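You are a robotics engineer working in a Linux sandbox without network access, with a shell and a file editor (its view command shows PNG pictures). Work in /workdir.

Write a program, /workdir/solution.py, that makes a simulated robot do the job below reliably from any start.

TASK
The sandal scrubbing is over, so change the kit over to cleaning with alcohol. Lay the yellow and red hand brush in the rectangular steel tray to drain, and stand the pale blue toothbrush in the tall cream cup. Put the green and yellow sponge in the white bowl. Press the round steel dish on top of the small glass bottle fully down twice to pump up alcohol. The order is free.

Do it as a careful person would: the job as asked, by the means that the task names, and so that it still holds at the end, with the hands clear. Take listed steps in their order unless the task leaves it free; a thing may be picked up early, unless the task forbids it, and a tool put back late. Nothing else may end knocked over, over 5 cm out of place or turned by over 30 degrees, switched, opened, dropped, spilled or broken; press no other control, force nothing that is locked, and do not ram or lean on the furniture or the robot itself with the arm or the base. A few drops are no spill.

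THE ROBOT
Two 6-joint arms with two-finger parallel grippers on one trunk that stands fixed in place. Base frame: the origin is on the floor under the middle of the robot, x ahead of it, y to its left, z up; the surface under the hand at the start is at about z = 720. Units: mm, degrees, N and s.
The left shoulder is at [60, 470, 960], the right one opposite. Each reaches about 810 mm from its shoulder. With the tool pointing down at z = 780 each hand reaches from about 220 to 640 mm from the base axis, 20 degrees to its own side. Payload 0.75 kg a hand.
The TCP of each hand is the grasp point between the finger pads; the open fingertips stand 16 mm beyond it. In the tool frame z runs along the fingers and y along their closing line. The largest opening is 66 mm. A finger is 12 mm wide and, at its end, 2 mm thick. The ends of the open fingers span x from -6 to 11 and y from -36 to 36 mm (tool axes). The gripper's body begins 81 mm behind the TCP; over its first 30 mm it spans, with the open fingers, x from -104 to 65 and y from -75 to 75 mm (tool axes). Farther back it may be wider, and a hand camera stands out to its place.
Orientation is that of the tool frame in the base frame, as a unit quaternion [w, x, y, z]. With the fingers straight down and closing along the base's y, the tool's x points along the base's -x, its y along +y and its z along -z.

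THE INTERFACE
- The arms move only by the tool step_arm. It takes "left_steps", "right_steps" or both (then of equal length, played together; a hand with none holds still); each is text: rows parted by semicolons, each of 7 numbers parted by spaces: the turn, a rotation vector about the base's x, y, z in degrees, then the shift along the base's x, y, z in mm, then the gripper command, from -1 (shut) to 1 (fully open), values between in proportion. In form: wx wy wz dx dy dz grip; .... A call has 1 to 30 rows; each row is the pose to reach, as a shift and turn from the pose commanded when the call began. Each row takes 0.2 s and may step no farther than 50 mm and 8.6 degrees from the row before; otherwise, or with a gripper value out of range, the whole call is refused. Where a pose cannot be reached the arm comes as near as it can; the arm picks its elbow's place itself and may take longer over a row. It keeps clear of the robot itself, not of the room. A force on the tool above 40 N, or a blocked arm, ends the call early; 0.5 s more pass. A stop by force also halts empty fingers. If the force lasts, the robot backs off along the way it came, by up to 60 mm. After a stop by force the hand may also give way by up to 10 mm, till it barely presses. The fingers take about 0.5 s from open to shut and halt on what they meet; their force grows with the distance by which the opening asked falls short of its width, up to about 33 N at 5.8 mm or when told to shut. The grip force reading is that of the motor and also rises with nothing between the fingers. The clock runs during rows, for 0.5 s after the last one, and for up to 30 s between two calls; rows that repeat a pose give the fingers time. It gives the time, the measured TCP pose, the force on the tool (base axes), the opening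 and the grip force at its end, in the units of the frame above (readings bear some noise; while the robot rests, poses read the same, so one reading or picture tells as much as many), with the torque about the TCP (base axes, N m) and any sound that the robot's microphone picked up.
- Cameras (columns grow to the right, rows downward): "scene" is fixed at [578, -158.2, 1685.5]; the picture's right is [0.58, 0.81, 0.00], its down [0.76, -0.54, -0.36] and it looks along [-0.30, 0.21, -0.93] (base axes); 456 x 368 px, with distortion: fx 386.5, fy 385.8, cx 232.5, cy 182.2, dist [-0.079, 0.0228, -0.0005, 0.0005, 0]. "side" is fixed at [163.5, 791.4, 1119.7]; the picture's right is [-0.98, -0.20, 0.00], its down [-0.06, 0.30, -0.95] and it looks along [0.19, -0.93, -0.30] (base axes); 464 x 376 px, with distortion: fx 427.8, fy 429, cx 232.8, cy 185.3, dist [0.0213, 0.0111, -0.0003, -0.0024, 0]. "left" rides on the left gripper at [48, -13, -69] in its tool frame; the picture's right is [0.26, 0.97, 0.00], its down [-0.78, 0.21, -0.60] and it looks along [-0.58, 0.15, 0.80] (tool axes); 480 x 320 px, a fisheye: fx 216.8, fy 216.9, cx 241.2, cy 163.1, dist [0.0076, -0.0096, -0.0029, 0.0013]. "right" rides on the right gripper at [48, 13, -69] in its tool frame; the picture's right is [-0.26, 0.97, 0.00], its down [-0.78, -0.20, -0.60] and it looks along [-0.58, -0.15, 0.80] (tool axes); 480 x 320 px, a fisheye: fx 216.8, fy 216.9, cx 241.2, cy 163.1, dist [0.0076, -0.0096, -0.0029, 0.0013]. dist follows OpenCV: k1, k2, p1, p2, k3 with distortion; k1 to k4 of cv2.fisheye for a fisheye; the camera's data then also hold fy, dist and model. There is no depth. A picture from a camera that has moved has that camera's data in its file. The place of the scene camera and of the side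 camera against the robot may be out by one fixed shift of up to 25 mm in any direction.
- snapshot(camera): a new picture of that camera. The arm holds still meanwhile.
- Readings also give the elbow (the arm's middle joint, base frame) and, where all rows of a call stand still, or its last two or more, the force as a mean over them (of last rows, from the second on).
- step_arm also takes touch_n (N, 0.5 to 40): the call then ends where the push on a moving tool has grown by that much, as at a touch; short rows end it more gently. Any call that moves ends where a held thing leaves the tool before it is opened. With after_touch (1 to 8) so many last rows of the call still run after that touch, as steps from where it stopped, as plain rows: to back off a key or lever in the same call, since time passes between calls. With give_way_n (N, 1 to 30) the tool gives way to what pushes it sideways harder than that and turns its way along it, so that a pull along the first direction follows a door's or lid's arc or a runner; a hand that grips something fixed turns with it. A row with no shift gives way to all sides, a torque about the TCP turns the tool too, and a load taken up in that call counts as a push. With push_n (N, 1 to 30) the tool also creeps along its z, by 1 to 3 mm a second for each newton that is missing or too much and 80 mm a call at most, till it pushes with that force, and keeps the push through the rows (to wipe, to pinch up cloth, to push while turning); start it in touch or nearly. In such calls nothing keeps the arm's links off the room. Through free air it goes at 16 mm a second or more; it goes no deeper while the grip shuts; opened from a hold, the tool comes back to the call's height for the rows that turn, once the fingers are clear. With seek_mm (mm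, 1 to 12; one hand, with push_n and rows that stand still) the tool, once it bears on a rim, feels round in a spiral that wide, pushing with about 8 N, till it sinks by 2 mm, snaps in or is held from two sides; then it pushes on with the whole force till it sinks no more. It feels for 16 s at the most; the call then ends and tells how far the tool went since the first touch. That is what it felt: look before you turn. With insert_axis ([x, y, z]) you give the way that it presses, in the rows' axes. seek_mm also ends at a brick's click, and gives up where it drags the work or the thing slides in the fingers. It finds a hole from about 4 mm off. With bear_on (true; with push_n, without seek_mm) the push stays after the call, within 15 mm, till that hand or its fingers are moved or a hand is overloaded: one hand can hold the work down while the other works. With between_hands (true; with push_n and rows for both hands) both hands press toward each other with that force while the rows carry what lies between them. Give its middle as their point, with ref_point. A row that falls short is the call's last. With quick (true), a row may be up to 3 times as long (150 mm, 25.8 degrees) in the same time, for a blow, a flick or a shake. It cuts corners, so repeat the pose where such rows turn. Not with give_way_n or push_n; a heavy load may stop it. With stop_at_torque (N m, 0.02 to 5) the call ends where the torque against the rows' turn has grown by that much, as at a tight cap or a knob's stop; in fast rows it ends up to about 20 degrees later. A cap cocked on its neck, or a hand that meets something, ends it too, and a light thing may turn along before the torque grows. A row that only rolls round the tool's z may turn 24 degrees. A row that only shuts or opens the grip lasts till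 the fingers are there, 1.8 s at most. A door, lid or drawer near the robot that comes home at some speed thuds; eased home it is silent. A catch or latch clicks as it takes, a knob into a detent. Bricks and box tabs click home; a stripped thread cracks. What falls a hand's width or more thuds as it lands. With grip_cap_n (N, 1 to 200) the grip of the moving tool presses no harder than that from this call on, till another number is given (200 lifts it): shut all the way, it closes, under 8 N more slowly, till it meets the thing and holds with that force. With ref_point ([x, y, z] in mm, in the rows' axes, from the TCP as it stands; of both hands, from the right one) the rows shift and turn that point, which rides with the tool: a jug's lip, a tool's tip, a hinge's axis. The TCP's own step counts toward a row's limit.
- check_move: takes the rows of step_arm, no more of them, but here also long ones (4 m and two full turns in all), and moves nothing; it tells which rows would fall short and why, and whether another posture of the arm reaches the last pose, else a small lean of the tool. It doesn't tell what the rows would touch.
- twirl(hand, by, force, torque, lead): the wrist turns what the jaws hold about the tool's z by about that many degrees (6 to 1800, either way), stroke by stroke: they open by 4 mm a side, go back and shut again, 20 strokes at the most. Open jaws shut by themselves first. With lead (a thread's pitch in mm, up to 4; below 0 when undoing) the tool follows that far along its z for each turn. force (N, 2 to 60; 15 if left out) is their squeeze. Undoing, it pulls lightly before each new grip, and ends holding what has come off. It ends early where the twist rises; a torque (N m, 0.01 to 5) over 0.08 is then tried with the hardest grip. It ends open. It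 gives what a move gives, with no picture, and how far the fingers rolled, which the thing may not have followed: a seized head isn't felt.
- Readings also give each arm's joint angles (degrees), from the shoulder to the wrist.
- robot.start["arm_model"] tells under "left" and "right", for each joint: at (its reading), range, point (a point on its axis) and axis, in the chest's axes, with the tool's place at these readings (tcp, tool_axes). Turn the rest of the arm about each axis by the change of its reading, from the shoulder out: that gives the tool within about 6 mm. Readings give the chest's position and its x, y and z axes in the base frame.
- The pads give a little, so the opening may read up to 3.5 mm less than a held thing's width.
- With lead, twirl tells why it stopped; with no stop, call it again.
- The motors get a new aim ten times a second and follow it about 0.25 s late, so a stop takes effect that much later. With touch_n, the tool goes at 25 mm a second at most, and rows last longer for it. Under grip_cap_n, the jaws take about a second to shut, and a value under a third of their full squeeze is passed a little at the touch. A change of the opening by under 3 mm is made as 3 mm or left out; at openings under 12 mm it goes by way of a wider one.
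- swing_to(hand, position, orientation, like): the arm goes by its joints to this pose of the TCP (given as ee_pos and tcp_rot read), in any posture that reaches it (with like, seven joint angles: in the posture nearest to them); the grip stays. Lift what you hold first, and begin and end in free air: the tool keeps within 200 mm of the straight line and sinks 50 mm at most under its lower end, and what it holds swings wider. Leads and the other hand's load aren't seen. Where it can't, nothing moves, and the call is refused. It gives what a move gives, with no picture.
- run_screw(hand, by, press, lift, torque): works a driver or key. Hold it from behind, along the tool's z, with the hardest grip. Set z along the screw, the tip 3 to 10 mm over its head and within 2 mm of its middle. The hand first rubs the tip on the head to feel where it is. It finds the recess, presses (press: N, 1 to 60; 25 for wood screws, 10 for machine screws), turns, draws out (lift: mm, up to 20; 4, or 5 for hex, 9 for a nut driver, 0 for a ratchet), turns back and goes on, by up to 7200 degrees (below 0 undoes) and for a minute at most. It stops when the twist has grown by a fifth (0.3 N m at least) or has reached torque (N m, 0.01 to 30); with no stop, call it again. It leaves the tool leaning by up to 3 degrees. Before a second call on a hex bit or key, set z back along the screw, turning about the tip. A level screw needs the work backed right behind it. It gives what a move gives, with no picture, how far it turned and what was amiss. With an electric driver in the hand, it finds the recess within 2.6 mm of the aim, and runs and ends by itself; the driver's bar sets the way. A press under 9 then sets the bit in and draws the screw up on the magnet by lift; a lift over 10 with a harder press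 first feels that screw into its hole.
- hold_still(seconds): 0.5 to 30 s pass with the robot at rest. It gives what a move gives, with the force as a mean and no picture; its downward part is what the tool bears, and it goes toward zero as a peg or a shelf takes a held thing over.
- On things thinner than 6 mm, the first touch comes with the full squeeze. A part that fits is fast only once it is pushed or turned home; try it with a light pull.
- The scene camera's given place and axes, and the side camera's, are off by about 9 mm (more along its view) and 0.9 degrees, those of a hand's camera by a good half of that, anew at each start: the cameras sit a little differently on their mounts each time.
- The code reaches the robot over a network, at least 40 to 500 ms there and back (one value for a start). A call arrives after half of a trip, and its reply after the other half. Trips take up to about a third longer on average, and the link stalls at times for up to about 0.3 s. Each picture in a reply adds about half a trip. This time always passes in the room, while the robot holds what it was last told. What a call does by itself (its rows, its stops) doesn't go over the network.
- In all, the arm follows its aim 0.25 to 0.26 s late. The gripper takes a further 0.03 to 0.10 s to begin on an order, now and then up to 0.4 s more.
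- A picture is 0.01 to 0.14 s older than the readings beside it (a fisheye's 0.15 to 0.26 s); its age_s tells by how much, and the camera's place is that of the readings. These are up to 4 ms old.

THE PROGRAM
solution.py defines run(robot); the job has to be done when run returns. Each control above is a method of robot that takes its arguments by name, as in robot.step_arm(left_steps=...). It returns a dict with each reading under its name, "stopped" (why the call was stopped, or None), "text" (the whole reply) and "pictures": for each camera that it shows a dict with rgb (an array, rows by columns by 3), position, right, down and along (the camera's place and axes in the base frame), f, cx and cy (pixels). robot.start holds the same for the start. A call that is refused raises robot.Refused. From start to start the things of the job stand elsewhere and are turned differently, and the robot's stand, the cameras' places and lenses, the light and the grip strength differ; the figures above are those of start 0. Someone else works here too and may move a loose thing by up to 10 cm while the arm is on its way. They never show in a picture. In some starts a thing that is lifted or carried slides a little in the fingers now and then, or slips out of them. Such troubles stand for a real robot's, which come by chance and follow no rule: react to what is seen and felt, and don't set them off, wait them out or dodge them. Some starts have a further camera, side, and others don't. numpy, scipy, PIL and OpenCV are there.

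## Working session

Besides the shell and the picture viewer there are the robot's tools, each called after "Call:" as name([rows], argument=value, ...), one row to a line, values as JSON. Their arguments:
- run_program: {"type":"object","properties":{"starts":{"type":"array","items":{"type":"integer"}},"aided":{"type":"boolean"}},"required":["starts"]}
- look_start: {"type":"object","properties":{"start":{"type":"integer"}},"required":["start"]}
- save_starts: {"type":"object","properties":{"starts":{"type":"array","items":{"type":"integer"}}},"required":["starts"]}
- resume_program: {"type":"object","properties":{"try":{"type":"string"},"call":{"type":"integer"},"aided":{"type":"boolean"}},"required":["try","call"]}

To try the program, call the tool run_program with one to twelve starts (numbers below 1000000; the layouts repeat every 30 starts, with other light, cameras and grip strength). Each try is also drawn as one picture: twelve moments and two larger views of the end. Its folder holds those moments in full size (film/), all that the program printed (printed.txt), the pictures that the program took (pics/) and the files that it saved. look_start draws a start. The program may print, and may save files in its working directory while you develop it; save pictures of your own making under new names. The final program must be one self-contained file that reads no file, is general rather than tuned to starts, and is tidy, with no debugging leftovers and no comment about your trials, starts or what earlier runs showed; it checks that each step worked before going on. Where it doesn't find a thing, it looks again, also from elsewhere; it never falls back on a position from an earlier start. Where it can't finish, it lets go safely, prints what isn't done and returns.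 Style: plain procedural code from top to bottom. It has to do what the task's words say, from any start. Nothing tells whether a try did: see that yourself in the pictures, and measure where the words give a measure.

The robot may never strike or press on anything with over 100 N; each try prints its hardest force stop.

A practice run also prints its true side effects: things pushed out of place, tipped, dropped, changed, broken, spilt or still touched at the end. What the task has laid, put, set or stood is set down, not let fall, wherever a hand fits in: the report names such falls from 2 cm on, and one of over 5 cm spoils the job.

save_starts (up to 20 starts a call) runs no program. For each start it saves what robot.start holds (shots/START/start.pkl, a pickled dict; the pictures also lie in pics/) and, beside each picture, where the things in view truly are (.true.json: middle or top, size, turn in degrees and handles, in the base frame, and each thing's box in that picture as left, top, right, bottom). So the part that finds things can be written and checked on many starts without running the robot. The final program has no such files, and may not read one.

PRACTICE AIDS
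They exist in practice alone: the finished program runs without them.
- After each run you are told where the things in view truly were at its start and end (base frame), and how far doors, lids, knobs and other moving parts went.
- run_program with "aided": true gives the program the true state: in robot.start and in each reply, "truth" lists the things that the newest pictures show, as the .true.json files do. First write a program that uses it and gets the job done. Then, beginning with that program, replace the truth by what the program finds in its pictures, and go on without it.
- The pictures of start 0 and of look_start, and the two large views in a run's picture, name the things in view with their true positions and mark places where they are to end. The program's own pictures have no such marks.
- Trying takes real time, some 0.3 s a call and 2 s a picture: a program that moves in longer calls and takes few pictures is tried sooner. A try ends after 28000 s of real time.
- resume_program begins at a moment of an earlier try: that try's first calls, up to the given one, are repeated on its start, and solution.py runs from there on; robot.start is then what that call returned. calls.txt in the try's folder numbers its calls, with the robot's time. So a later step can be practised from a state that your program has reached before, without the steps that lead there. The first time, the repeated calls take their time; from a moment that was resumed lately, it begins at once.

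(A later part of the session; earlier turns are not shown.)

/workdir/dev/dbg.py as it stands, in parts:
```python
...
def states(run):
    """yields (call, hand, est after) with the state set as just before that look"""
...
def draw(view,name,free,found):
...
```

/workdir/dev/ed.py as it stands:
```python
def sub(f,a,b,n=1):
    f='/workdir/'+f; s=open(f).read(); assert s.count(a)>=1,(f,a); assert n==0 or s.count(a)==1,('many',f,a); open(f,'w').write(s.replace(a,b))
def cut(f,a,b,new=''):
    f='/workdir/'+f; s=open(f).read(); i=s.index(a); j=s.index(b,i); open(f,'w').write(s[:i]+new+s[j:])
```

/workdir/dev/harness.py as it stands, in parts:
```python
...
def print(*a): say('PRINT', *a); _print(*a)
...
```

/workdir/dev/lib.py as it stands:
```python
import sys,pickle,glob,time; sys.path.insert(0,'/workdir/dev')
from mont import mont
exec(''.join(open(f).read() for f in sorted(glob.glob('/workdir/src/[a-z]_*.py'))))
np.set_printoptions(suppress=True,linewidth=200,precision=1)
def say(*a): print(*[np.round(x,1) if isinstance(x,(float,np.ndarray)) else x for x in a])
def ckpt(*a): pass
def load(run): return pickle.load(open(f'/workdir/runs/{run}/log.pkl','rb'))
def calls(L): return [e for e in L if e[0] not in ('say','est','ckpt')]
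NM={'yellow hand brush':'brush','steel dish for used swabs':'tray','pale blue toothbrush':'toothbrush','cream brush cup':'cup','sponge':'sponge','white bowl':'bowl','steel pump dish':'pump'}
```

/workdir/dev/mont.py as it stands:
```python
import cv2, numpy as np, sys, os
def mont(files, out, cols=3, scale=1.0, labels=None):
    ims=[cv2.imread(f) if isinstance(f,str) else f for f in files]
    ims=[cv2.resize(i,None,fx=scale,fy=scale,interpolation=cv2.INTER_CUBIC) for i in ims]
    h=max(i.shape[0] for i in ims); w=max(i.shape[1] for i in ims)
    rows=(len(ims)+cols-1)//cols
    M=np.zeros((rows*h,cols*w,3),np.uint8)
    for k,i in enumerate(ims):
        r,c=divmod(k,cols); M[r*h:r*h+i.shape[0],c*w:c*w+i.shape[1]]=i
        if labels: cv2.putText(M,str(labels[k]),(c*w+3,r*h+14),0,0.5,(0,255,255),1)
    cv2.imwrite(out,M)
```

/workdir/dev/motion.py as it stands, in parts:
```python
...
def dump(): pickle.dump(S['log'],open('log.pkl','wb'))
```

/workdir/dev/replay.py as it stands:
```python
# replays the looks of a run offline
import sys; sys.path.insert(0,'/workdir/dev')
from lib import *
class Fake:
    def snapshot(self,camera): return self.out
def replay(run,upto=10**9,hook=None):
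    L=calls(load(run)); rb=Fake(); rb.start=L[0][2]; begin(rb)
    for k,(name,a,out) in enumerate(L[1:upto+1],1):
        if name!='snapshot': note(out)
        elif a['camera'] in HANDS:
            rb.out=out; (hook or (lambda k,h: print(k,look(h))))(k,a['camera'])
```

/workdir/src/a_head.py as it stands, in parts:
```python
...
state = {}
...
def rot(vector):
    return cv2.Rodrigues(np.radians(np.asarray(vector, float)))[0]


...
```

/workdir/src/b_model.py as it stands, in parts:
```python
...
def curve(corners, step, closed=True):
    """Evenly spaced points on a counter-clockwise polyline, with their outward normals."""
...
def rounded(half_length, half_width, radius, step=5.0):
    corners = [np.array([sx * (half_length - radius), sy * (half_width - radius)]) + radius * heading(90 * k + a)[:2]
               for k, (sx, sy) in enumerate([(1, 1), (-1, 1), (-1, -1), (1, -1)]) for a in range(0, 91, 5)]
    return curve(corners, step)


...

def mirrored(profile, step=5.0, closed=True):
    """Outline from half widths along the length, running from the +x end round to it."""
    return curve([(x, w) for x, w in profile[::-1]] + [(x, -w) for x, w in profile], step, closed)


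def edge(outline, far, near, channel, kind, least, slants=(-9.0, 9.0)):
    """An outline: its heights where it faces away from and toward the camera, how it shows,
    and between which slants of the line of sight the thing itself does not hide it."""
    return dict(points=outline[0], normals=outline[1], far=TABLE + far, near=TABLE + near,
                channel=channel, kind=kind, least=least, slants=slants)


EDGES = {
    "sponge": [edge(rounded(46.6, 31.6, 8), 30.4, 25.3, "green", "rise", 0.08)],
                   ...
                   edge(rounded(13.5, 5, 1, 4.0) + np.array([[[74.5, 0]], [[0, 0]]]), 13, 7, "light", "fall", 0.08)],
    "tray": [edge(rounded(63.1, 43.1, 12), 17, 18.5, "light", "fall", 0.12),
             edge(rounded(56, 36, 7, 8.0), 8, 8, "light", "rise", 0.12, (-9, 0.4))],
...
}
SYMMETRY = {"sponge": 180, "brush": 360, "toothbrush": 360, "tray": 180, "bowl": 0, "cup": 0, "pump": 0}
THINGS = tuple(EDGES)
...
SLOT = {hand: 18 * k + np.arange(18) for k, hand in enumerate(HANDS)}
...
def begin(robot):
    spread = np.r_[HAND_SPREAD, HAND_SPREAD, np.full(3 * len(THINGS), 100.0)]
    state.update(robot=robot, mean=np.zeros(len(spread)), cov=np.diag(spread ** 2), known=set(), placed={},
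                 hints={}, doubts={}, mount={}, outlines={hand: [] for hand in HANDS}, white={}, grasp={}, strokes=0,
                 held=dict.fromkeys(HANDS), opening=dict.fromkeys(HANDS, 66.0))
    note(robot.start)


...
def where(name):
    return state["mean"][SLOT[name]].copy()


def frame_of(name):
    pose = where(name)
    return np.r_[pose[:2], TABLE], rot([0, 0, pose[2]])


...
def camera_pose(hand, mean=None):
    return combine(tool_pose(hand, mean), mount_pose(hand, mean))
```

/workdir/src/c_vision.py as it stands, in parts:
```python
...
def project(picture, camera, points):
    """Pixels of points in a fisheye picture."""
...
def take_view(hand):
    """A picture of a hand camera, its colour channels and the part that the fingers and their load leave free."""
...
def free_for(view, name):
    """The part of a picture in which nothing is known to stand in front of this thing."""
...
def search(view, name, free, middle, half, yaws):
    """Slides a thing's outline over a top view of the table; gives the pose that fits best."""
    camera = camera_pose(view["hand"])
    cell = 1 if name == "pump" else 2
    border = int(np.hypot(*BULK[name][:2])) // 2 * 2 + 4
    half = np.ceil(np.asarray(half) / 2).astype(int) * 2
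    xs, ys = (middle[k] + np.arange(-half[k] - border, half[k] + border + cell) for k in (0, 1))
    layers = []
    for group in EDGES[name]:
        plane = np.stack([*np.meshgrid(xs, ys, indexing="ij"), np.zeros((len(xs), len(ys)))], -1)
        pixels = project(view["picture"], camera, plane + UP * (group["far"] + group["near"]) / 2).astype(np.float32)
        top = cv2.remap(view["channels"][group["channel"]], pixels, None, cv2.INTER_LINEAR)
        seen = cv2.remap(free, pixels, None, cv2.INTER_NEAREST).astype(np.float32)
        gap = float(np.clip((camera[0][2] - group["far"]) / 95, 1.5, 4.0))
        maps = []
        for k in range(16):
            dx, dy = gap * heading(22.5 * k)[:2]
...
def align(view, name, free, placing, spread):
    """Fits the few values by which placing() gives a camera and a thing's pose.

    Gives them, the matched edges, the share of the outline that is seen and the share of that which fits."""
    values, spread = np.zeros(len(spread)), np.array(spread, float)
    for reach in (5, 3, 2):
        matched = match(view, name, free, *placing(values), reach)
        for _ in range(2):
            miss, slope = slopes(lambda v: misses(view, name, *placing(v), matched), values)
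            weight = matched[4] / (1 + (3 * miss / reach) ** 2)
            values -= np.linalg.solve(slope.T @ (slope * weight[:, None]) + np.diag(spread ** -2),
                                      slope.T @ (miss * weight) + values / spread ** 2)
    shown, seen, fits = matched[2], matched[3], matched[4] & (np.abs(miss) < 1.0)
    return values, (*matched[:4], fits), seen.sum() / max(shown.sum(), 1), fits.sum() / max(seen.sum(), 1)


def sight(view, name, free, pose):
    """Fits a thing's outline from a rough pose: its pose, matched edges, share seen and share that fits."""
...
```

Call:
run_program(starts=[42,43,44], aided=true)

```text
start 42: the program ran to its end; ended at 996 s after 465 calls; force stops 0; side effects: hand brush tipped; hand brush was dropped, not set down; sponge was dropped, not set down; sponge was let fall 11 cm into its place; picture: runs/027_start42/film.png
truly, at the start (base frame, mm): yellow hand brush middle [390.0, 180.0, 732.0], turned 0.0 degrees; steel dish for used swabs middle [508.0, 304.0, 729.0], turned 175.0 degrees; pale blue toothbrush middle [443.0, 64.0, 727.0], turned -106.0 degrees; cream brush cup middle [540.0, 175.0, 768.0], turned 152.0 degrees; sponge middle [335.0, -24.0, 736.0]; white bowl middle [566.0, -126.0, 750.0], turned 171.0 degrees; steel pump dish middle [430.0, -240.0, 815.0], slid to -0.0 (shut 0.0, open 6.0); steel pump collar middle [430.0, -240.0, 768.0], turned -90.0 degrees; glass pump bottle middle [430.0, -240.0, 760.0], turned -90.0 degrees; nail brush middle [570.0, -250.0, 737.0], turned -90.0 degrees
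truly, at the end (base frame, mm): yellow hand brush middle [301.0, 152.0, 731.0], turned 7.0 degrees; steel dish for used swabs middle [509.0, 306.0, 729.0], turned 174.0 degrees; pale blue toothbrush middle [407.0, 67.0, 726.0], turned -116.0 degrees; cream brush cup middle [540.0, 175.0, 768.0], turned 152.0 degrees; sponge middle [333.0, -331.0, 736.0]; white bowl middle [566.0, -126.0, 750.0], turned 171.0 degrees; steel pump dish middle [430.0, -240.0, 815.0], slid to -0.0 (shut 0.0, open 6.0); steel pump collar middle [430.0, -240.0, 768.0], turned -90.0 degrees; glass pump bottle middle [430.0, -240.0, 760.0], turned -90.0 degrees; black right sandal middle [766.0, 109.0, 760.0], turned 136.0 degrees; nail brush middle [570.0, -250.0, 737.0], turned -90.0 degrees
truly, parts that move: steel pump dish slides from 0 (shut) to 6 (open) mm: -0 at the start, -0 to -0 on the way, -0 at the end
sponge t752.0w28/28 t752.0w26/26 t785.0w27/27 t752.0w27/27 t752.0w29/29 t752.0w27/27 t752.0w27/27 t785.0w27/27
brush t0w0! t0w30/30 t80w23/23 t80w23/23 t178w30/30 t178w30/30 t178w30/30 t178w30/30
toothbrush t0w10/10 t0w10/10 t95w6/6 t95w6/6 t0w10/10 t0w10/10 t94w6/6 t94w6/6

start 43: the program ran to its end; ended at 939 s after 464 calls; force stops 0; side effects: hand brush tipped; brush cup tipped; brush cup was pushed out of place; hand brush was dropped, not set down; sponge was dropped, not set down; sponge was let fall 10 cm into its place; picture: runs/027_start43/film.png
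truly, at the start (base frame, mm): yellow hand brush middle [340.0, 130.0, 732.0], turned 0.0 degrees; steel dish for used swabs middle [335.0, 286.0, 729.0], turned -54.0 degrees; pale blue toothbrush middle [425.0, 4.0, 727.0], turned -19.0 degrees; cream brush cup middle [482.0, 256.0, 768.0], turned -99.0 degrees; sponge middle [331.0, -142.0, 736.0]; white bowl middle [501.0, -144.0, 750.0], turned -178.0 degrees; steel pump dish middle [380.0, -290.0, 815.0], slid to -0.0 (shut 0.0, open 6.0); steel pump collar middle [380.0, -290.0, 768.0], turned -90.0 degrees; glass pump bottle middle [380.0, -290.0, 760.0], turned -90.0 degrees; nail brush middle [520.0, -300.0, 737.0], turned -90.0 degrees
truly, at the end (base frame, mm): yellow hand brush middle [412.0, 133.0, 731.0], turned 44.0 degrees; steel dish for used swabs middle [335.0, 286.0, 729.0], turned -54.0 degrees; pale blue toothbrush middle [431.0, 413.0, 726.0], turned 32.0 degrees; cream brush cup middle [506.0, 288.0, 754.0], turned -42.0 degrees; sponge middle [354.0, -92.0, 736.0]; white bowl middle [501.0, -144.0, 750.0], turned -178.0 degrees; steel pump dish middle [380.0, -290.0, 815.0], slid to -0.0 (shut 0.0, open 6.0); steel pump collar middle [380.0, -290.0, 768.0], turned -90.0 degrees; glass pump bottle middle [380.0, -290.0, 760.0], turned -90.0 degrees; white pail lid middle [475.0, 385.0, 487.0], turned -90.0 degrees; nail brush middle [520.0, -300.0, 737.0], turned -90.0 degrees; short white lead middle [561.0, 550.0, 508.0]; right box flap middle [593.0, 548.0, 510.0], turned to -0.3 degrees (shut -25.0, open 165.0); white cleaner can cap middle [701.0, 412.0, 539.0], turned 2.0 degrees
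truly, parts that move: steel pump dish slides from 0 (shut) to 6 (open) mm: -0 at the start, -0 to -0 on the way, -0 at the end; right box flap turns from -25 (shut) to 165 (open) degrees: -0.3 at the start, -0.3 to -0.3 on the way, -0.3 at the end
sponge t752.0w27/27 t752.0w28/28 t752.0w28/28 t752.0w27/27 t752.0w27/27 t752.0w28/28 t752.0w27/27 t752.0w28/28
brush t0w30 d out of the fingers t0w0! t0w30/30 t178w30/30 t178w30/30 t80w22/22 t178w30/30 t178w30/30
toothbrush t0w10/10 t0w10/10 t0w10/10 t95w6/6 t95w6/6 t94w6/6 t176w10/10 t0w10 d out of the fingers

start 44: the program ran to its end; ended at 856 s after 467 calls; force stops 0; side effects: hand brush was dropped, not set down; sponge was dropped, not set down; sponge was let fall 11 cm into its place; picture: runs/027_start44/film.png
truly, at the start (base frame, mm): yellow hand brush middle [340.0, 130.0, 732.0], turned 0.0 degrees; steel dish for used swabs middle [357.0, 244.0, 729.0], turned 145.0 degrees; pale blue toothbrush middle [329.0, 29.0, 727.0], turned -46.0 degrees; cream brush cup middle [516.0, 156.0, 768.0], turned -123.0 degrees; sponge middle [329.0, -178.0, 736.0]; white bowl middle [504.0, -45.0, 750.0], turned -92.0 degrees; steel pump dish middle [380.0, -290.0, 815.0], slid to -0.0 (shut 0.0, open 6.0); steel pump collar middle [380.0, -290.0, 768.0], turned -90.0 degrees; glass pump bottle middle [380.0, -290.0, 760.0], turned -90.0 degrees; nail brush middle [520.0, -300.0, 737.0], turned -90.0 degrees
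truly, at the end (base frame, mm): yellow hand brush middle [383.0, 374.0, 732.0], turned -76.0 degrees; steel dish for used swabs middle [355.0, 241.0, 729.0], turned 146.0 degrees; pale blue toothbrush middle [306.0, 8.0, 723.0], turned -52.0 degrees; cream brush cup middle [516.0, 156.0, 768.0], turned -123.0 degrees; sponge middle [349.0, -135.0, 736.0]; white bowl middle [504.0, -45.0, 750.0], turned -92.0 degrees; steel pump dish middle [380.0, -290.0, 815.0], slid to -0.0 (shut 0.0, open 6.0); steel pump collar middle [380.0, -290.0, 768.0], turned -90.0 degrees; glass pump bottle middle [380.0, -290.0, 760.0], turned -90.0 degrees; nail brush middle [520.0, -300.0, 737.0], turned -90.0 degrees; black right sandal middle [716.0, 59.0, 760.0], turned 136.0 degrees
truly, parts that move: steel pump dish slides from 0 (shut) to 6 (open) mm: -0 at the start, -0 to -0 on the way, -0 at the end; right box flap turns from -25 (shut) to 165 (open) degrees: -0.3 at the start, -0.3 to -0.3 on the way, -0.3 at the end
sponge t752.0w28/28 t752.0w28/27 t785.0w28! t785.0w27 d out of the fingers t752.0w28/28 t752.0w28/28 t752.0w28/28 t752.0w27/27
brush t0w30/30 t0w0! t0w30/30 t0w30/30 t10w29/29 t178w29/29 t178w30/30 t80w22/22
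toothbrush t0w10/10 t94w6/6 t94w6/6 t0w10/10 t0w10/10 t176w10/10 t95w6/6 t0w10/10
```

```bash
cd /workdir && cat > dev/odd.py <<'E'
import sys; sys.path.insert(0,'/workdir/dev')
from dbg import *
def gather(runs):
    out=[]
    for run in runs:
        LL=load(run); tags={}; k=0
        for e in LL:
            if e[0]=='say' and 'DATA' in e[1]: w=e[1].split(); tags[int(w[0][1:-1])]=(w[2],w[3])
        for k,hand,est,reply in states(run):
            if k in tags and tags[k][1]!='40':
                name=tags[k][0]; T=[t for t in reply.get('truth',[]) if NM.get(t['name'])==name]
                if not T: continue
                s={q:copy.deepcopy(v) for q,v in state.items() if q not in('robot','view','reading')}
                s.update({q:copy.deepcopy(est[q]) for q in('mean','cov','known')}); s['reading']={q:v for q,v in state['reading'].items() if q!='pictures'}; s['placed'].pop(name,None)
                out.append(dict(run=run,k=k,hand=hand,name=name,h=tags[k][1],truth=T[0],reply=reply,state=s))
    return out
if __name__=='__main__':
    D=gather(['026_start18','024_start18','027_start42','027_start43','027_start44']); pickle.dump(D,open('/workdir/dev/odd.pkl','wb'))
    from collections import Counter
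    print(Counter((d['name'],round(d['truth'].get('tilt',d['truth'].get('top_z'))/10)*10) for d in D))
    ims=[];lab=[]
    for i,d in enumerate(D):
        t=d['truth'].get('tilt',d['truth'].get('top_z'))
        if d['h']=='110' and (d['name']=='sponge' or 60<t<120 or (t>150 and d['name']=='toothbrush')):
            ims.append((255*(d['reply']['pictures'][d['hand']]['rgb'][:200,120:360,::-1]/255.)**.7).astype(np.uint8)); lab.append(f"{i} {t:.0f}")
    mont(ims,'/workdir/view/a.png',8,0.85,lab)
E
python3 dev/odd.py; python3 - <<'E'
import sys; sys.path.insert(0,'/workdir/dev')
from lib import *
for run in ('027_start42','027_start43','027_start44'):
    L=calls(load(run)); prev={}
    for k,(n,a,o) in enumerate(L):
        if n=='step_arm':
            h='left' if 'left_steps' in a else 'right'
            for t in o.get('truth',[]):
                nm=NM.get(t['name'])
                if nm in THINGS:
                    c=np.array(t['centre'])
                    if nm in prev and np.linalg.norm(c-prev[nm])>15 and c[2]<780 and prev[nm][2]<780: print(run,k,nm,prev[nm],c,'tcp',np.round(o[h+'_ee_pos']),o[h+'_width'],(o['stopped'] or '')[:60])
                    prev[nm]=c
            if o['stopped'] and o[h+'_ee_pos'][2]>770: print(run,k,o[h+'_ee_pos'],o['stopped'][:70])
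E
```

```text
Counter({('sponge', 750): 84, ('toothbrush', 0): 55, ('brush', 180): 55, ('toothbrush', 90): 30, ('toothbrush', 100): 30, ('brush', 0): 30, ('sponge', 780): 21, ('brush', 80): 20, ('toothbrush', 180): 10, ('brush', 10): 5})
027_start42 158 brush [390. 180. 732.] [419. 238. 732.] tcp [404. 183. 785.] 52.1 
027_start43 149 [345.0, -52.3, 812.2] stopped in row 4 (right hand): the held thing left the tool; the comma
027_start43 165 brush [341. 132. 732.] [356. 154. 732.] tcp [359. 132. 851.] 0.0 stopped in row 5 (left hand): the held thing left the tool; 
027_start43 165 [358.9, 131.5, 850.6] stopped in row 5 (left hand): the held thing left the tool; the comman
027_start43 173 brush [356. 154. 732.] [315. 189. 732.] tcp [371. 154. 802.] 52.1 
027_start43 181 brush [323. 183. 732.] [316. 159. 732.] tcp [380. 145. 758.] 0.0 
027_start43 235 cup [491. 251. 772.] [501. 278. 754.] tcp [473. 196. 783.] 52.1 
027_start43 461 toothbrush [419. 438. 728.] [431. 413. 726.] tcp [423. 438. 829.] 0.0 stopped in row 5 (left hand): the held thing left the tool; 
027_start43 461 [423.2, 438.3, 829.4] stopped in row 5 (left hand): the held thing left the tool; the comman
027_start44 78 sponge [ 328. -140.  753.] [ 326. -122.  736.] tcp [ 315. -109.  872.] 29.2 
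027_start44 174 brush [468. 437. 732.] [419. 399. 732.] tcp [485. 445. 804.] 52.6 
027_start44 183 brush [431. 400. 732.] [448. 385. 732.] tcp [494. 444. 757.] 0.0 
```

View /workdir/view/a.png

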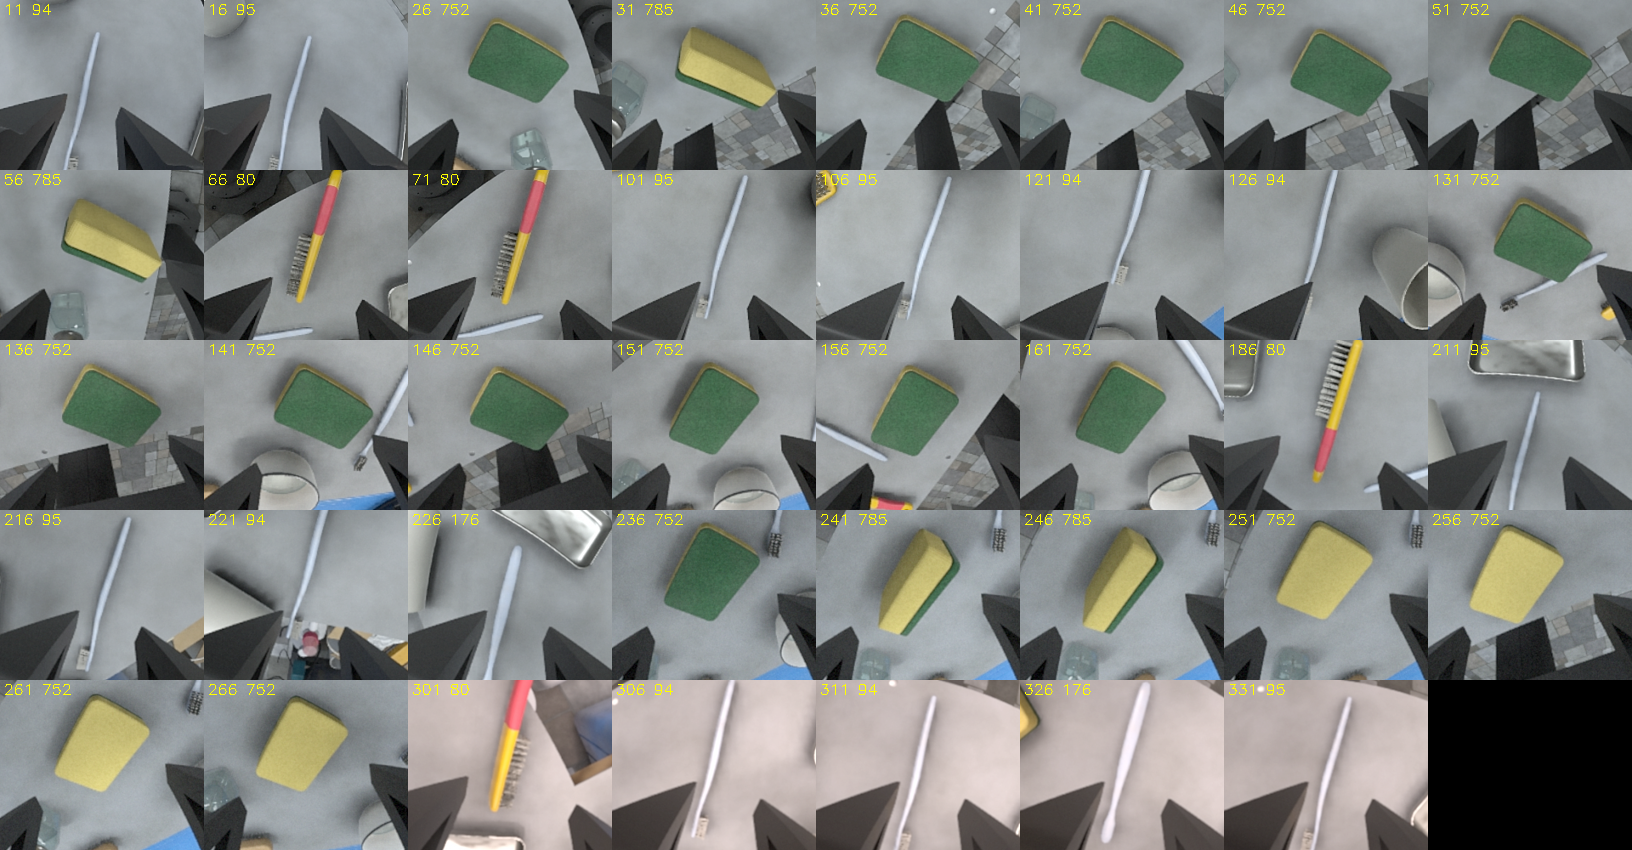

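```bash
cd /workdir && cat > dev/odd2.py <<'E'
import sys; sys.path.insert(0,'/workdir/dev')
from dbg import *
D=pickle.load(open('/workdir/dev/odd.pkl','rb'))
def setup(d):
    rb=Fake(); rb.out=d['reply']; state.clear(); state.update(copy.deepcopy(d['state'])); state['robot']=rb
    state.setdefault('posture',dict.fromkeys(THINGS,0)); state.setdefault('fallen',set())
    n=len(state['outlines'][d['hand']]); state['outlines'][d['hand']]=[0]*4
    return take_view(d['hand'])
def kind(d,i=None):
    T=d['truth']
    if d['name']=='sponge': return 'side' if T['top_z']>770 else ('yellow' if d['run']=='027_start44' and d['k']>85 else 'up')
    return 'up' if T['tilt']<30 else 'side' if T['tilt']<130 else 'back'
def err(d,pose):
    ref=d['state']['mean'][SLOT[d['name']]]; e=pose-ref; s=SYMMETRY[d['name']]; e[2]=(e[2]+s/2)%s-s/2
    e[:2]=rot([0,0,-ref[2]])[:2,:2]@e[:2]; return e
if __name__=='__main__':
    R={}
    for i,d in enumerate(D):
        if kind(d)=='up' and i%4: continue
        v=setup(d); n=d['name']; free=free_for(v,n); ref=where(n)
        f=sight(v,n,free,search(v,n,free,ref[:2],(60,60),np.arange(0,SYMMETRY[n],4.0)))
        e=err(d,f[0]); R.setdefault((n,kind(d),d['h']),[]).append(f"{f[3]:.2f}"+('' if np.abs(e).max()<8 else 'X'))
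    for k in sorted(R): print(k,*R[k])
E
python3 dev/odd2.py
```

```text
('brush', 'back', '0') 0.49 0.64 0.54X 0.47 0.43X 0.47 0.41 0.46 0.43 0.41X 0.52X
('brush', 'back', '110') 0.74 0.85 0.63 0.64 0.64 0.86 0.85 0.83 0.84 0.78X 0.71
('brush', 'back', '36') 0.61 0.77 0.55 0.61 0.60 0.72 0.79 0.73 0.76 0.55 0.55
('brush', 'back', '60') 0.67 0.86 0.66 0.63 0.55 0.85 0.76 0.84 0.80 0.69 0.55
('brush', 'back', 'far') 0.88X 0.77 0.72 0.79 0.79 0.78 0.71 0.73 0.73 0.88X 0.85
('brush', 'side', '0') 0.15 0.20 0.15X 0.40X
('brush', 'side', '110') 0.26 0.22 0.32 0.27
('brush', 'side', '36') 0.12X 0.09X 0.19 0.18X
('brush', 'side', '60') 0.18 0.23 0.23 0.18X
('brush', 'side', 'far') 0.31 0.29X 0.29 0.38X
('brush', 'up', '0') 0.82 0.82
('brush', 'up', '110') 0.89
('brush', 'up', '36') 0.97X 0.46X
('brush', 'up', '60') 0.89 1.00X
('brush', 'up', 'far') 0.92 0.87
('sponge', 'side', '0') 0.00X 0.00X 0.15X 0.00X 0.00X
('sponge', 'side', '110') 0.33X 0.34X 0.32 0.32X
('sponge', 'side', '36') 0.30X 0.41X 0.38X 0.40X
('sponge', 'side', '60') 0.44X 0.43X 0.28X 0.37X
('sponge', 'side', 'far') 0.30X 0.33X 0.33X 0.35X
('sponge', 'up', '0') 0.76 0.69 0.81
('sponge', 'up', '110') 1.00 1.00 1.00 1.00
('sponge', 'up', '36') 0.98 0.98 0.98
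('sponge', 'up', '60') 0.98 1.00 0.98
('sponge', 'up', 'far') 1.00 1.00 1.00
('sponge', 'yellow', '0') 0.00X 0.18X 0.00X 0.08X
('sponge', 'yellow', '110') 0.00X 0.00X 0.00X
('sponge', 'yellow', '36') 0.00X 0.27X 0.00X 0.14X
('sponge', 'yellow', '60') 0.00X 0.21X 0.00X 0.03X
('sponge', 'yellow', 'far') 0.00X 0.00X 0.00X
('toothbrush', 'back', '0') 0.13X 0.30X
('toothbrush', 'back', '110') 0.76 0.27X
('toothbrush', 'back', '36') 0.24X 0.25X
('toothbrush', 'back', '60') 0.24X 0.28X
('toothbrush', 'back', 'far') 0.37X 0.37X
('toothbrush', 'side', '0') 0.27X 0.32X 0.32 0.21X 0.39X 0.25X 0.24X 0.28X 0.40X 0.27X 0.24 0.26X
('toothbrush', 'side', '110') 0.35X 0.24 0.33 0.29X 0.30X 0.27X 0.16 0.35X 0.47X 0.30X 0.27 0.29X
('toothbrush', 'side', '150') 0.43X 0.39X
('toothbrush', 'side', '36') 0.33 0.28 0.16 0.23X 0.31X 0.39X 0.23 0.35X 0.33X 0.21X 0.12 0.31X
('toothbrush', 'side', '60') 0.31X 0.24 0.15 0.28X 0.44X 0.60X 0.27 0.23X 0.33X 0.21X 0.13 0.40X
('toothbrush', 'side', 'far') 0.37 0.21 0.45 0.43X 0.43X 0.41X 0.22X 0.38X 0.30X 0.40X
('toothbrush', 'up', '0') 0.82 0.75 0.62
('toothbrush', 'up', '110') 1.00 0.99 0.91 0.96
('toothbrush', 'up', '150') 0.99
('toothbrush', 'up', '36') 0.91 0.87
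('toothbrush', 'up', '60') 0.92 0.92
('toothbrush', 'up', 'far') 1.00 0.96
```

```bash
cd /workdir && cat > dev/odd3.py <<'E'
import sys; sys.path.insert(0,'/workdir/dev')
from odd2 import *
ims=[]
def rect(i,z,W=24):
    d=D[i]; v=setup(d); o,F=frame_of(d['name']); cam=camera_pose(d['hand'])
    xs=np.arange(-95,95,.125); ys=np.arange(W,-W,-.125); X,Y=np.meshgrid(xs,ys)
    px=project(v['picture'],cam,o+np.stack([X,Y,0*X+z],-1)@F.T).astype(np.float32)
    im=cv2.remap((255*(v['picture']['rgb'][...,::-1]/255.)**.7).astype(np.uint8),px,None,cv2.INTER_CUBIC)
    for x in range(-90,91,10):
        for y in range(-20,21,5): cv2.circle(im,(int((x+95)*8),int((W-y)*8)),2 if y else 3,(255,0,0) if x and y else (0,0,255),-1)
    cv2.putText(im,f"{i} {d['h']} tilt {d['truth'].get('tilt')} cam {np.round((cam[0]-o)@F)}",(5,15),0,.55,(0,255,255),1); return im
for a in sys.argv[1:]:
    i,z,W=a.split(','); ims.append(rect(int(i),float(z),int(W)))
cv2.imwrite('/workdir/view/a.png',np.vstack(ims))
E
python3 dev/odd3.py 101,9,14 121,9,14 306,9,14 226,9,14 326,9,14 186,28,18 66,28,18
```

```text
(no output)
```

View /workdir/view/a.png

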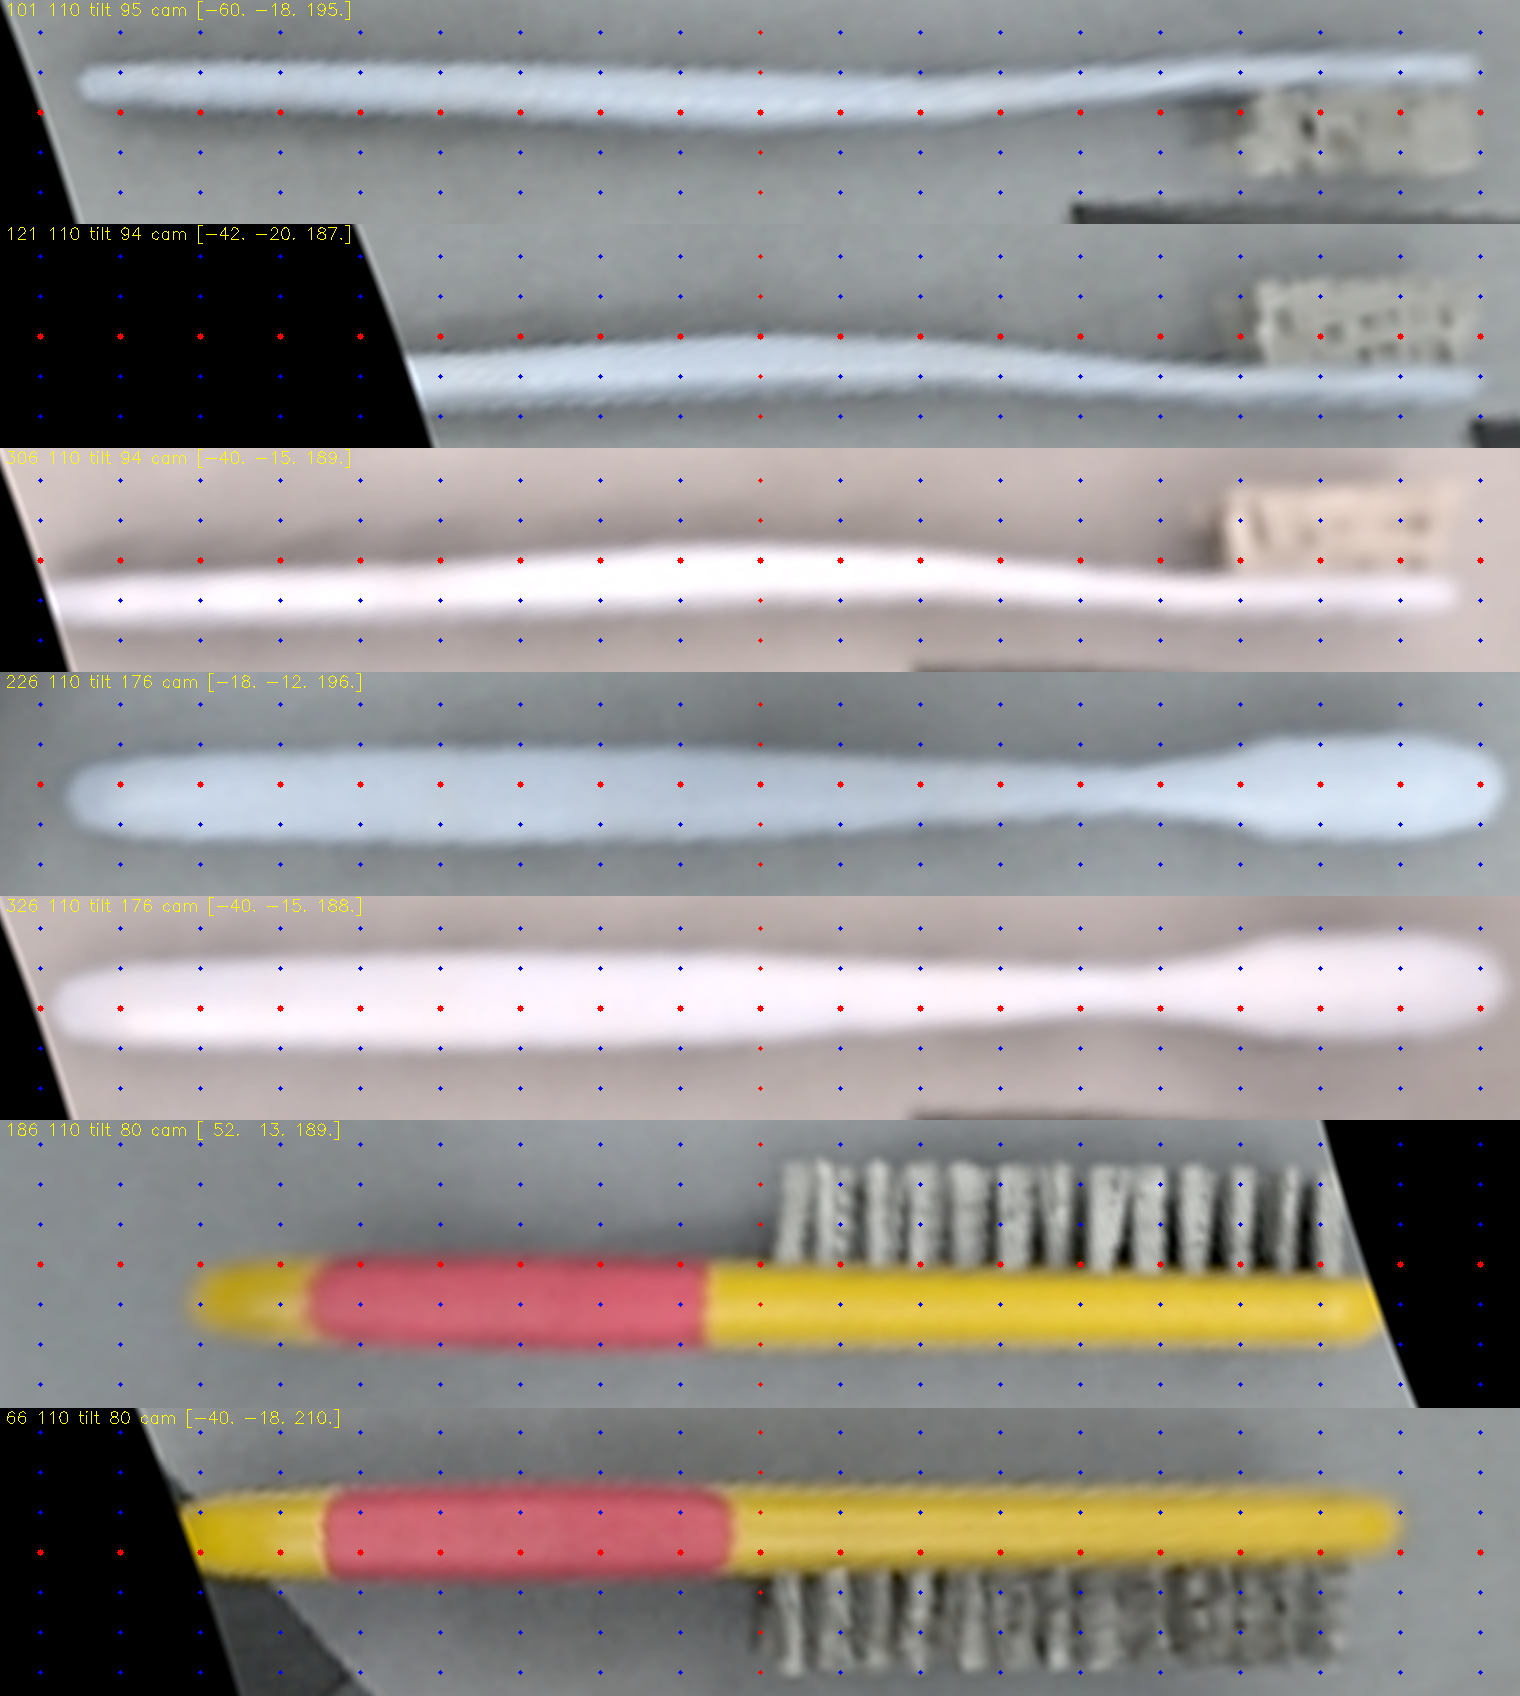

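```bash
cd /workdir && cp -r src /tmp/src_before_postures && python3 - <<'E'
import sys; sys.path.insert(0,'dev')
from ed import *
cut('src/b_model.py','EDGES = {','    "tray": [edge','''def either_way(*posture):
    """A posture and its mirror image."""
    return [list(posture), [dict(part, points=part["points"] * [1, -1], normals=part["normals"] * [1, -1])
                            for part in posture]]


def red_band(half_width, height):
    """The two ends of the red band on the brush's handle."""
    return [edge(curve([(x, -y), (x, y)], 2.5, False), height, height, "red", "rise", 0.12)
            for x, y in ((-8, half_width), (-55.5, -0.82 * half_width))]


BRUSH = mirrored([(-77.3, 2), (-75, 7.5), (-70.5, 11.5), (-64, 13.3), (-55, 13), (-35, 10.8), (-22, 12.5),
                  (-8, 15.7), (71, 15.7), (75.5, 14), (77.3, 10)])
HANDLE = mirrored([(-88.3, 1), (-86.5, 3.3), (-82, 4.7), (-60, 5.3), (-35, 5.9), (-10, 5.6), (10, 4.7), (30, 3.2),
                   (45, 2.5), (52, 2.8)], 5.0, False)
EDGES = {
    "sponge": [edge(rounded(46.6, 31.6, 8), 30.4, 25.3, "green", "rise", 0.08)],
    "brush": [edge(BRUSH, 20.5, 16.3, "warm", "rise", 0.15), *red_band(11, 23)],
    "toothbrush": [edge(HANDLE, 5.5, 4.4, "blue", "rise", 0.05),
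                   edge(shifted(rounded(13.5, 5, 1, 4.0), 74.5, 0), 13, 7, "light", "fall", 0.08)],
''')
sub('src/b_model.py','''def mirrored(''','''def shifted(outline, x, y):
    return outline[0] + [x, y], outline[1]


def mirrored(''')
sub('src/b_model.py','''SYMMETRY = {''','''# How else a thing may lie after a fall: upside down, or on either side.
TUMBLED = {
    "sponge": [[edge(rounded(47.5, 32.5, 8), 30.5, 9, "warm", "rise", 0.12)],
               *either_way(edge(curve([(-47, 8), (-47, -16), (47, -16), (47, 8)], 5.0, False), 63, 3, "warm", "rise", 0.12),
                           edge(curve([(40, 8), (-40, 8)], 5.0, False), 65, 65, "warm", "rise", 0.12))],
    "brush": [[edge(BRUSH, 7, 4, "warm", "rise", 0.15), *red_band(11, 12)],
              *either_way(edge(shifted(rounded(77, 5, 4), 0, -3), 24, 8, "warm", "rise", 0.15),
                          *red_band(4, 26))],
    "toothbrush": [[edge(HANDLE, 7, 5, "blue", "rise", 0.05),
                    edge(curve([(55, -4), (63, -6), (82, -6), (88, -2), (88, 2), (82, 6), (63, 6), (55, 4)], 4.0, False),
                         14, 12, "blue", "rise", 0.05)],
                   *either_way(edge(curve([(-88, -4), (-84, -5.6), (-30, -4.2), (0, -2.8), (20, -2.6), (60, -4.5),
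                                           (88, -4.3), (88, -0.3), (60, -0.5), (20, 3.4), (0, 4.2), (-30, 2.2),
                                           (-84, -0.4), (-88, -2)], 5.0), 8, 4, "blue", "rise", 0.05),
                               edge(curve([(87, 2), (87, 11), (61, 10.5), (61, 2)], 2.0, False), 10, 3, "light", "rise", 0.05))],
}
SYMMETRY = {''')
sub('src/b_model.py','''hints={}, doubts={},''','''edges=dict(EDGES), fallen=set(), hints={}, doubts={},''')
s=open('src/c_vision.py').read().replace('EDGES[name]','state["edges"][name]'); open('src/c_vision.py','w').write(s)
sub('src/c_vision.py','(np.abs(miss) < 1.0)','(np.abs(miss) < (1.6 if name in state["fallen"] else 1.0))')
E
sed -i "s/state.setdefault('posture',dict.fromkeys(THINGS,0)); state.setdefault('fallen',set())/state['edges']=dict(EDGES); state['fallen']={d['name']}/" dev/odd2.py
cat > dev/odd4.py <<'E'
import sys; sys.path.insert(0,'/workdir/dev')
from odd2 import *
R={}; best={}
for i,d in enumerate(D):
    if (kind(d)=='up' and i%4) or (len(sys.argv)>1 and d['name'] not in sys.argv[1:]): continue
    v=setup(d); n=d['name']; free=free_for(v,n); ref=where(n); F=[]
    for P in [EDGES[n],*TUMBLED[n]]:
        state['edges'][n]=P; F.append(sight(v,n,free,search(v,n,free,ref[:2],(50,50),np.arange(0,SYMMETRY[n],4.0))))
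    j=int(np.argmax([f[2]*f[3]**2 for f in F])); f=F[j]
    e=err(d,f[0]); R.setdefault((n,kind(d),d['h']),[]).append(f"{j}:{f[3]:.2f}"+('' if np.abs(e).max()<9 else f'X{i}'+('f' if abs(e[2])>150 else '')))
for k in sorted(R): print(k,*R[k])
E
time python3 dev/odd4.py
```

```text
('brush', 'back', '0') 1:0.67 0:0.81 1:0.69 1:0.70 1:0.70 1:0.68 1:0.72 1:0.76 1:0.71 1:0.74 1:0.68
('brush', 'back', '110') 1:0.94 0:0.99 0:0.85 1:0.86 1:0.83 0:0.99 0:0.98 0:0.99 0:1.00 0:0.90 1:0.82
('brush', 'back', '36') 1:0.78 0:0.87 1:0.74 1:0.76 1:0.74 0:0.88 0:0.91 0:0.90 0:0.91 1:0.78 1:0.72
('brush', 'back', '60') 0:0.80 0:0.97 0:0.75 1:0.76 1:0.79 0:0.98 0:0.93 0:0.97 0:0.97 0:0.89 1:0.73
('brush', 'back', 'far') 1:1.00X20 1:0.86 1:0.85 0:0.91 0:0.87 1:0.88 1:0.85 1:0.87 1:0.84 1:0.92 0:0.91
('brush', 'side', '0') 2:0.59X69 2:0.53X74 2:0.54 2:0.35X304
('brush', 'side', '110') 3:0.96 2:0.95 3:0.83X186 2:0.82
('brush', 'side', '36') 3:0.62 3:0.62 2:0.69 3:0.52X303
('brush', 'side', '60') 2:0.74 3:0.68 2:0.70 3:0.77X302
('brush', 'side', 'far') 2:1.00 2:0.79 3:0.99X185 2:0.93
('brush', 'up', '0') 0:0.97 0:0.95
('brush', 'up', '110') 0:1.00
('brush', 'up', '36') 1:1.00X168 0:0.63X288
('brush', 'up', '60') 0:1.00 0:1.00X272
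('brush', 'up', 'far') 0:1.00 0:0.94
('sponge', 'side', '0') 2:0.50X34 3:0.45X59 3:0.50X239 3:0.59X244 2:0.71X249
('sponge', 'side', '110') 2:0.98 3:0.98 3:0.70 3:0.82
('sponge', 'side', '36') 2:0.97 3:0.97 3:0.38X243 3:0.46X248
('sponge', 'side', '60') 2:0.95 3:0.98 3:0.45X242 3:0.50X247
('sponge', 'side', 'far') 2:1.00 2:1.00 3:1.00 3:1.00
('sponge', 'up', '0') 0:0.78 0:0.72 0:0.83
('sponge', 'up', '110') 0:1.00 0:1.00 0:1.00 0:1.00
('sponge', 'up', '36') 0:1.00 0:1.00 0:1.00
('sponge', 'up', '60') 0:1.00 0:1.00 0:1.00
('sponge', 'up', 'far') 0:1.00 0:1.00 0:1.00
('sponge', 'yellow', '0') 2:0.23X254 0:0.21X259 2:0.27X264 2:0.15
('sponge', 'yellow', '110') 1:0.97 1:1.00 1:0.95
('sponge', 'yellow', '36') 1:0.38X253 1:0.52X258 1:0.46X263 1:0.53X268
('sponge', 'yellow', '60') 1:0.63 1:1.00 1:0.98 1:0.59
('sponge', 'yellow', 'far') 1:1.00 1:1.00 1:1.00
('toothbrush', 'back', '0') 3:0.44X229 2:0.45X329
('toothbrush', 'back', '110') 1:1.00 1:1.00
('toothbrush', 'back', '36') 1:1.00 2:0.45X328
('toothbrush', 'back', '60') 1:1.00 1:1.00
('toothbrush', 'back', 'far') 1:1.00 1:0.70X325f
('toothbrush', 'side', '0') 2:0.92 3:0.86 3:0.88X104 3:0.80X109 2:0.73 2:0.70 3:0.81 3:0.82X219 2:0.99 2:0.70 3:0.67X314f 3:0.77
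('toothbrush', 'side', '110') 2:0.98 3:0.98 3:0.97 3:0.97 2:0.95 2:1.00 3:0.87 3:1.00 2:0.81 2:0.95 2:0.89 3:0.97
('toothbrush', 'side', '150') 2:0.94 3:1.00
('toothbrush', 'side', '36') 2:0.95 3:0.94 3:0.91 3:0.94X108 2:0.84 2:0.84 3:0.79X213 3:0.96X218 2:0.96 2:0.93 2:0.79 3:0.90
('toothbrush', 'side', '60') 2:0.98 3:0.94 3:0.93 3:0.94 2:0.91 2:0.95 3:0.85 3:0.95 2:0.91 2:0.90 2:0.85 3:0.93
('toothbrush', 'side', 'far') 3:0.99 3:0.94 2:0.91 2:0.90 3:0.79 3:1.00 2:0.83 2:0.94 2:0.89 3:0.95
('toothbrush', 'up', '0') 0:0.88 0:0.85 0:0.75
('toothbrush', 'up', '110') 0:1.00 0:1.00 0:1.00 0:1.00
('toothbrush', 'up', '150') 0:1.00
('toothbrush', 'up', '36') 0:0.96 0:0.92
('toothbrush', 'up', '60') 0:0.97 0:1.00
('toothbrush', 'up', 'far') 0:1.00 0:0.99
real	1m14.024s
user	1m12.528s
sys	0m1.635s
```

```bash
cd /workdir && cat > dev/odd5.py <<'E'
import sys; sys.path.insert(0,'/workdir/dev')
from odd2 import *
ims=[];lab=[]
for a in sys.argv[1:]:
    i,j=map(int,a.split(',')); d=D[i]; v=setup(d); n=d['name']; free=free_for(v,n); state['edges'][n]=[EDGES[n],*TUMBLED[n]][j]
    f=sight(v,n,free,search(v,n,free,where(n)[:2],(10,10),where(n)[2]+np.arange(-6,7,3)))
    ims.append(draw(v,n,free,f)[:800,300:1200]); lab.append(f'{a} {f[3]:.2f} {err(d,f[0])} w{np.round(state["white"][d["hand"]])}')
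mont(ims,'/workdir/view/a.png',3,0.55,lab)
E
python3 dev/odd5.py 252,1 253,1 242,3 68,3 303,3 328,1
```

```text
(no output)
```

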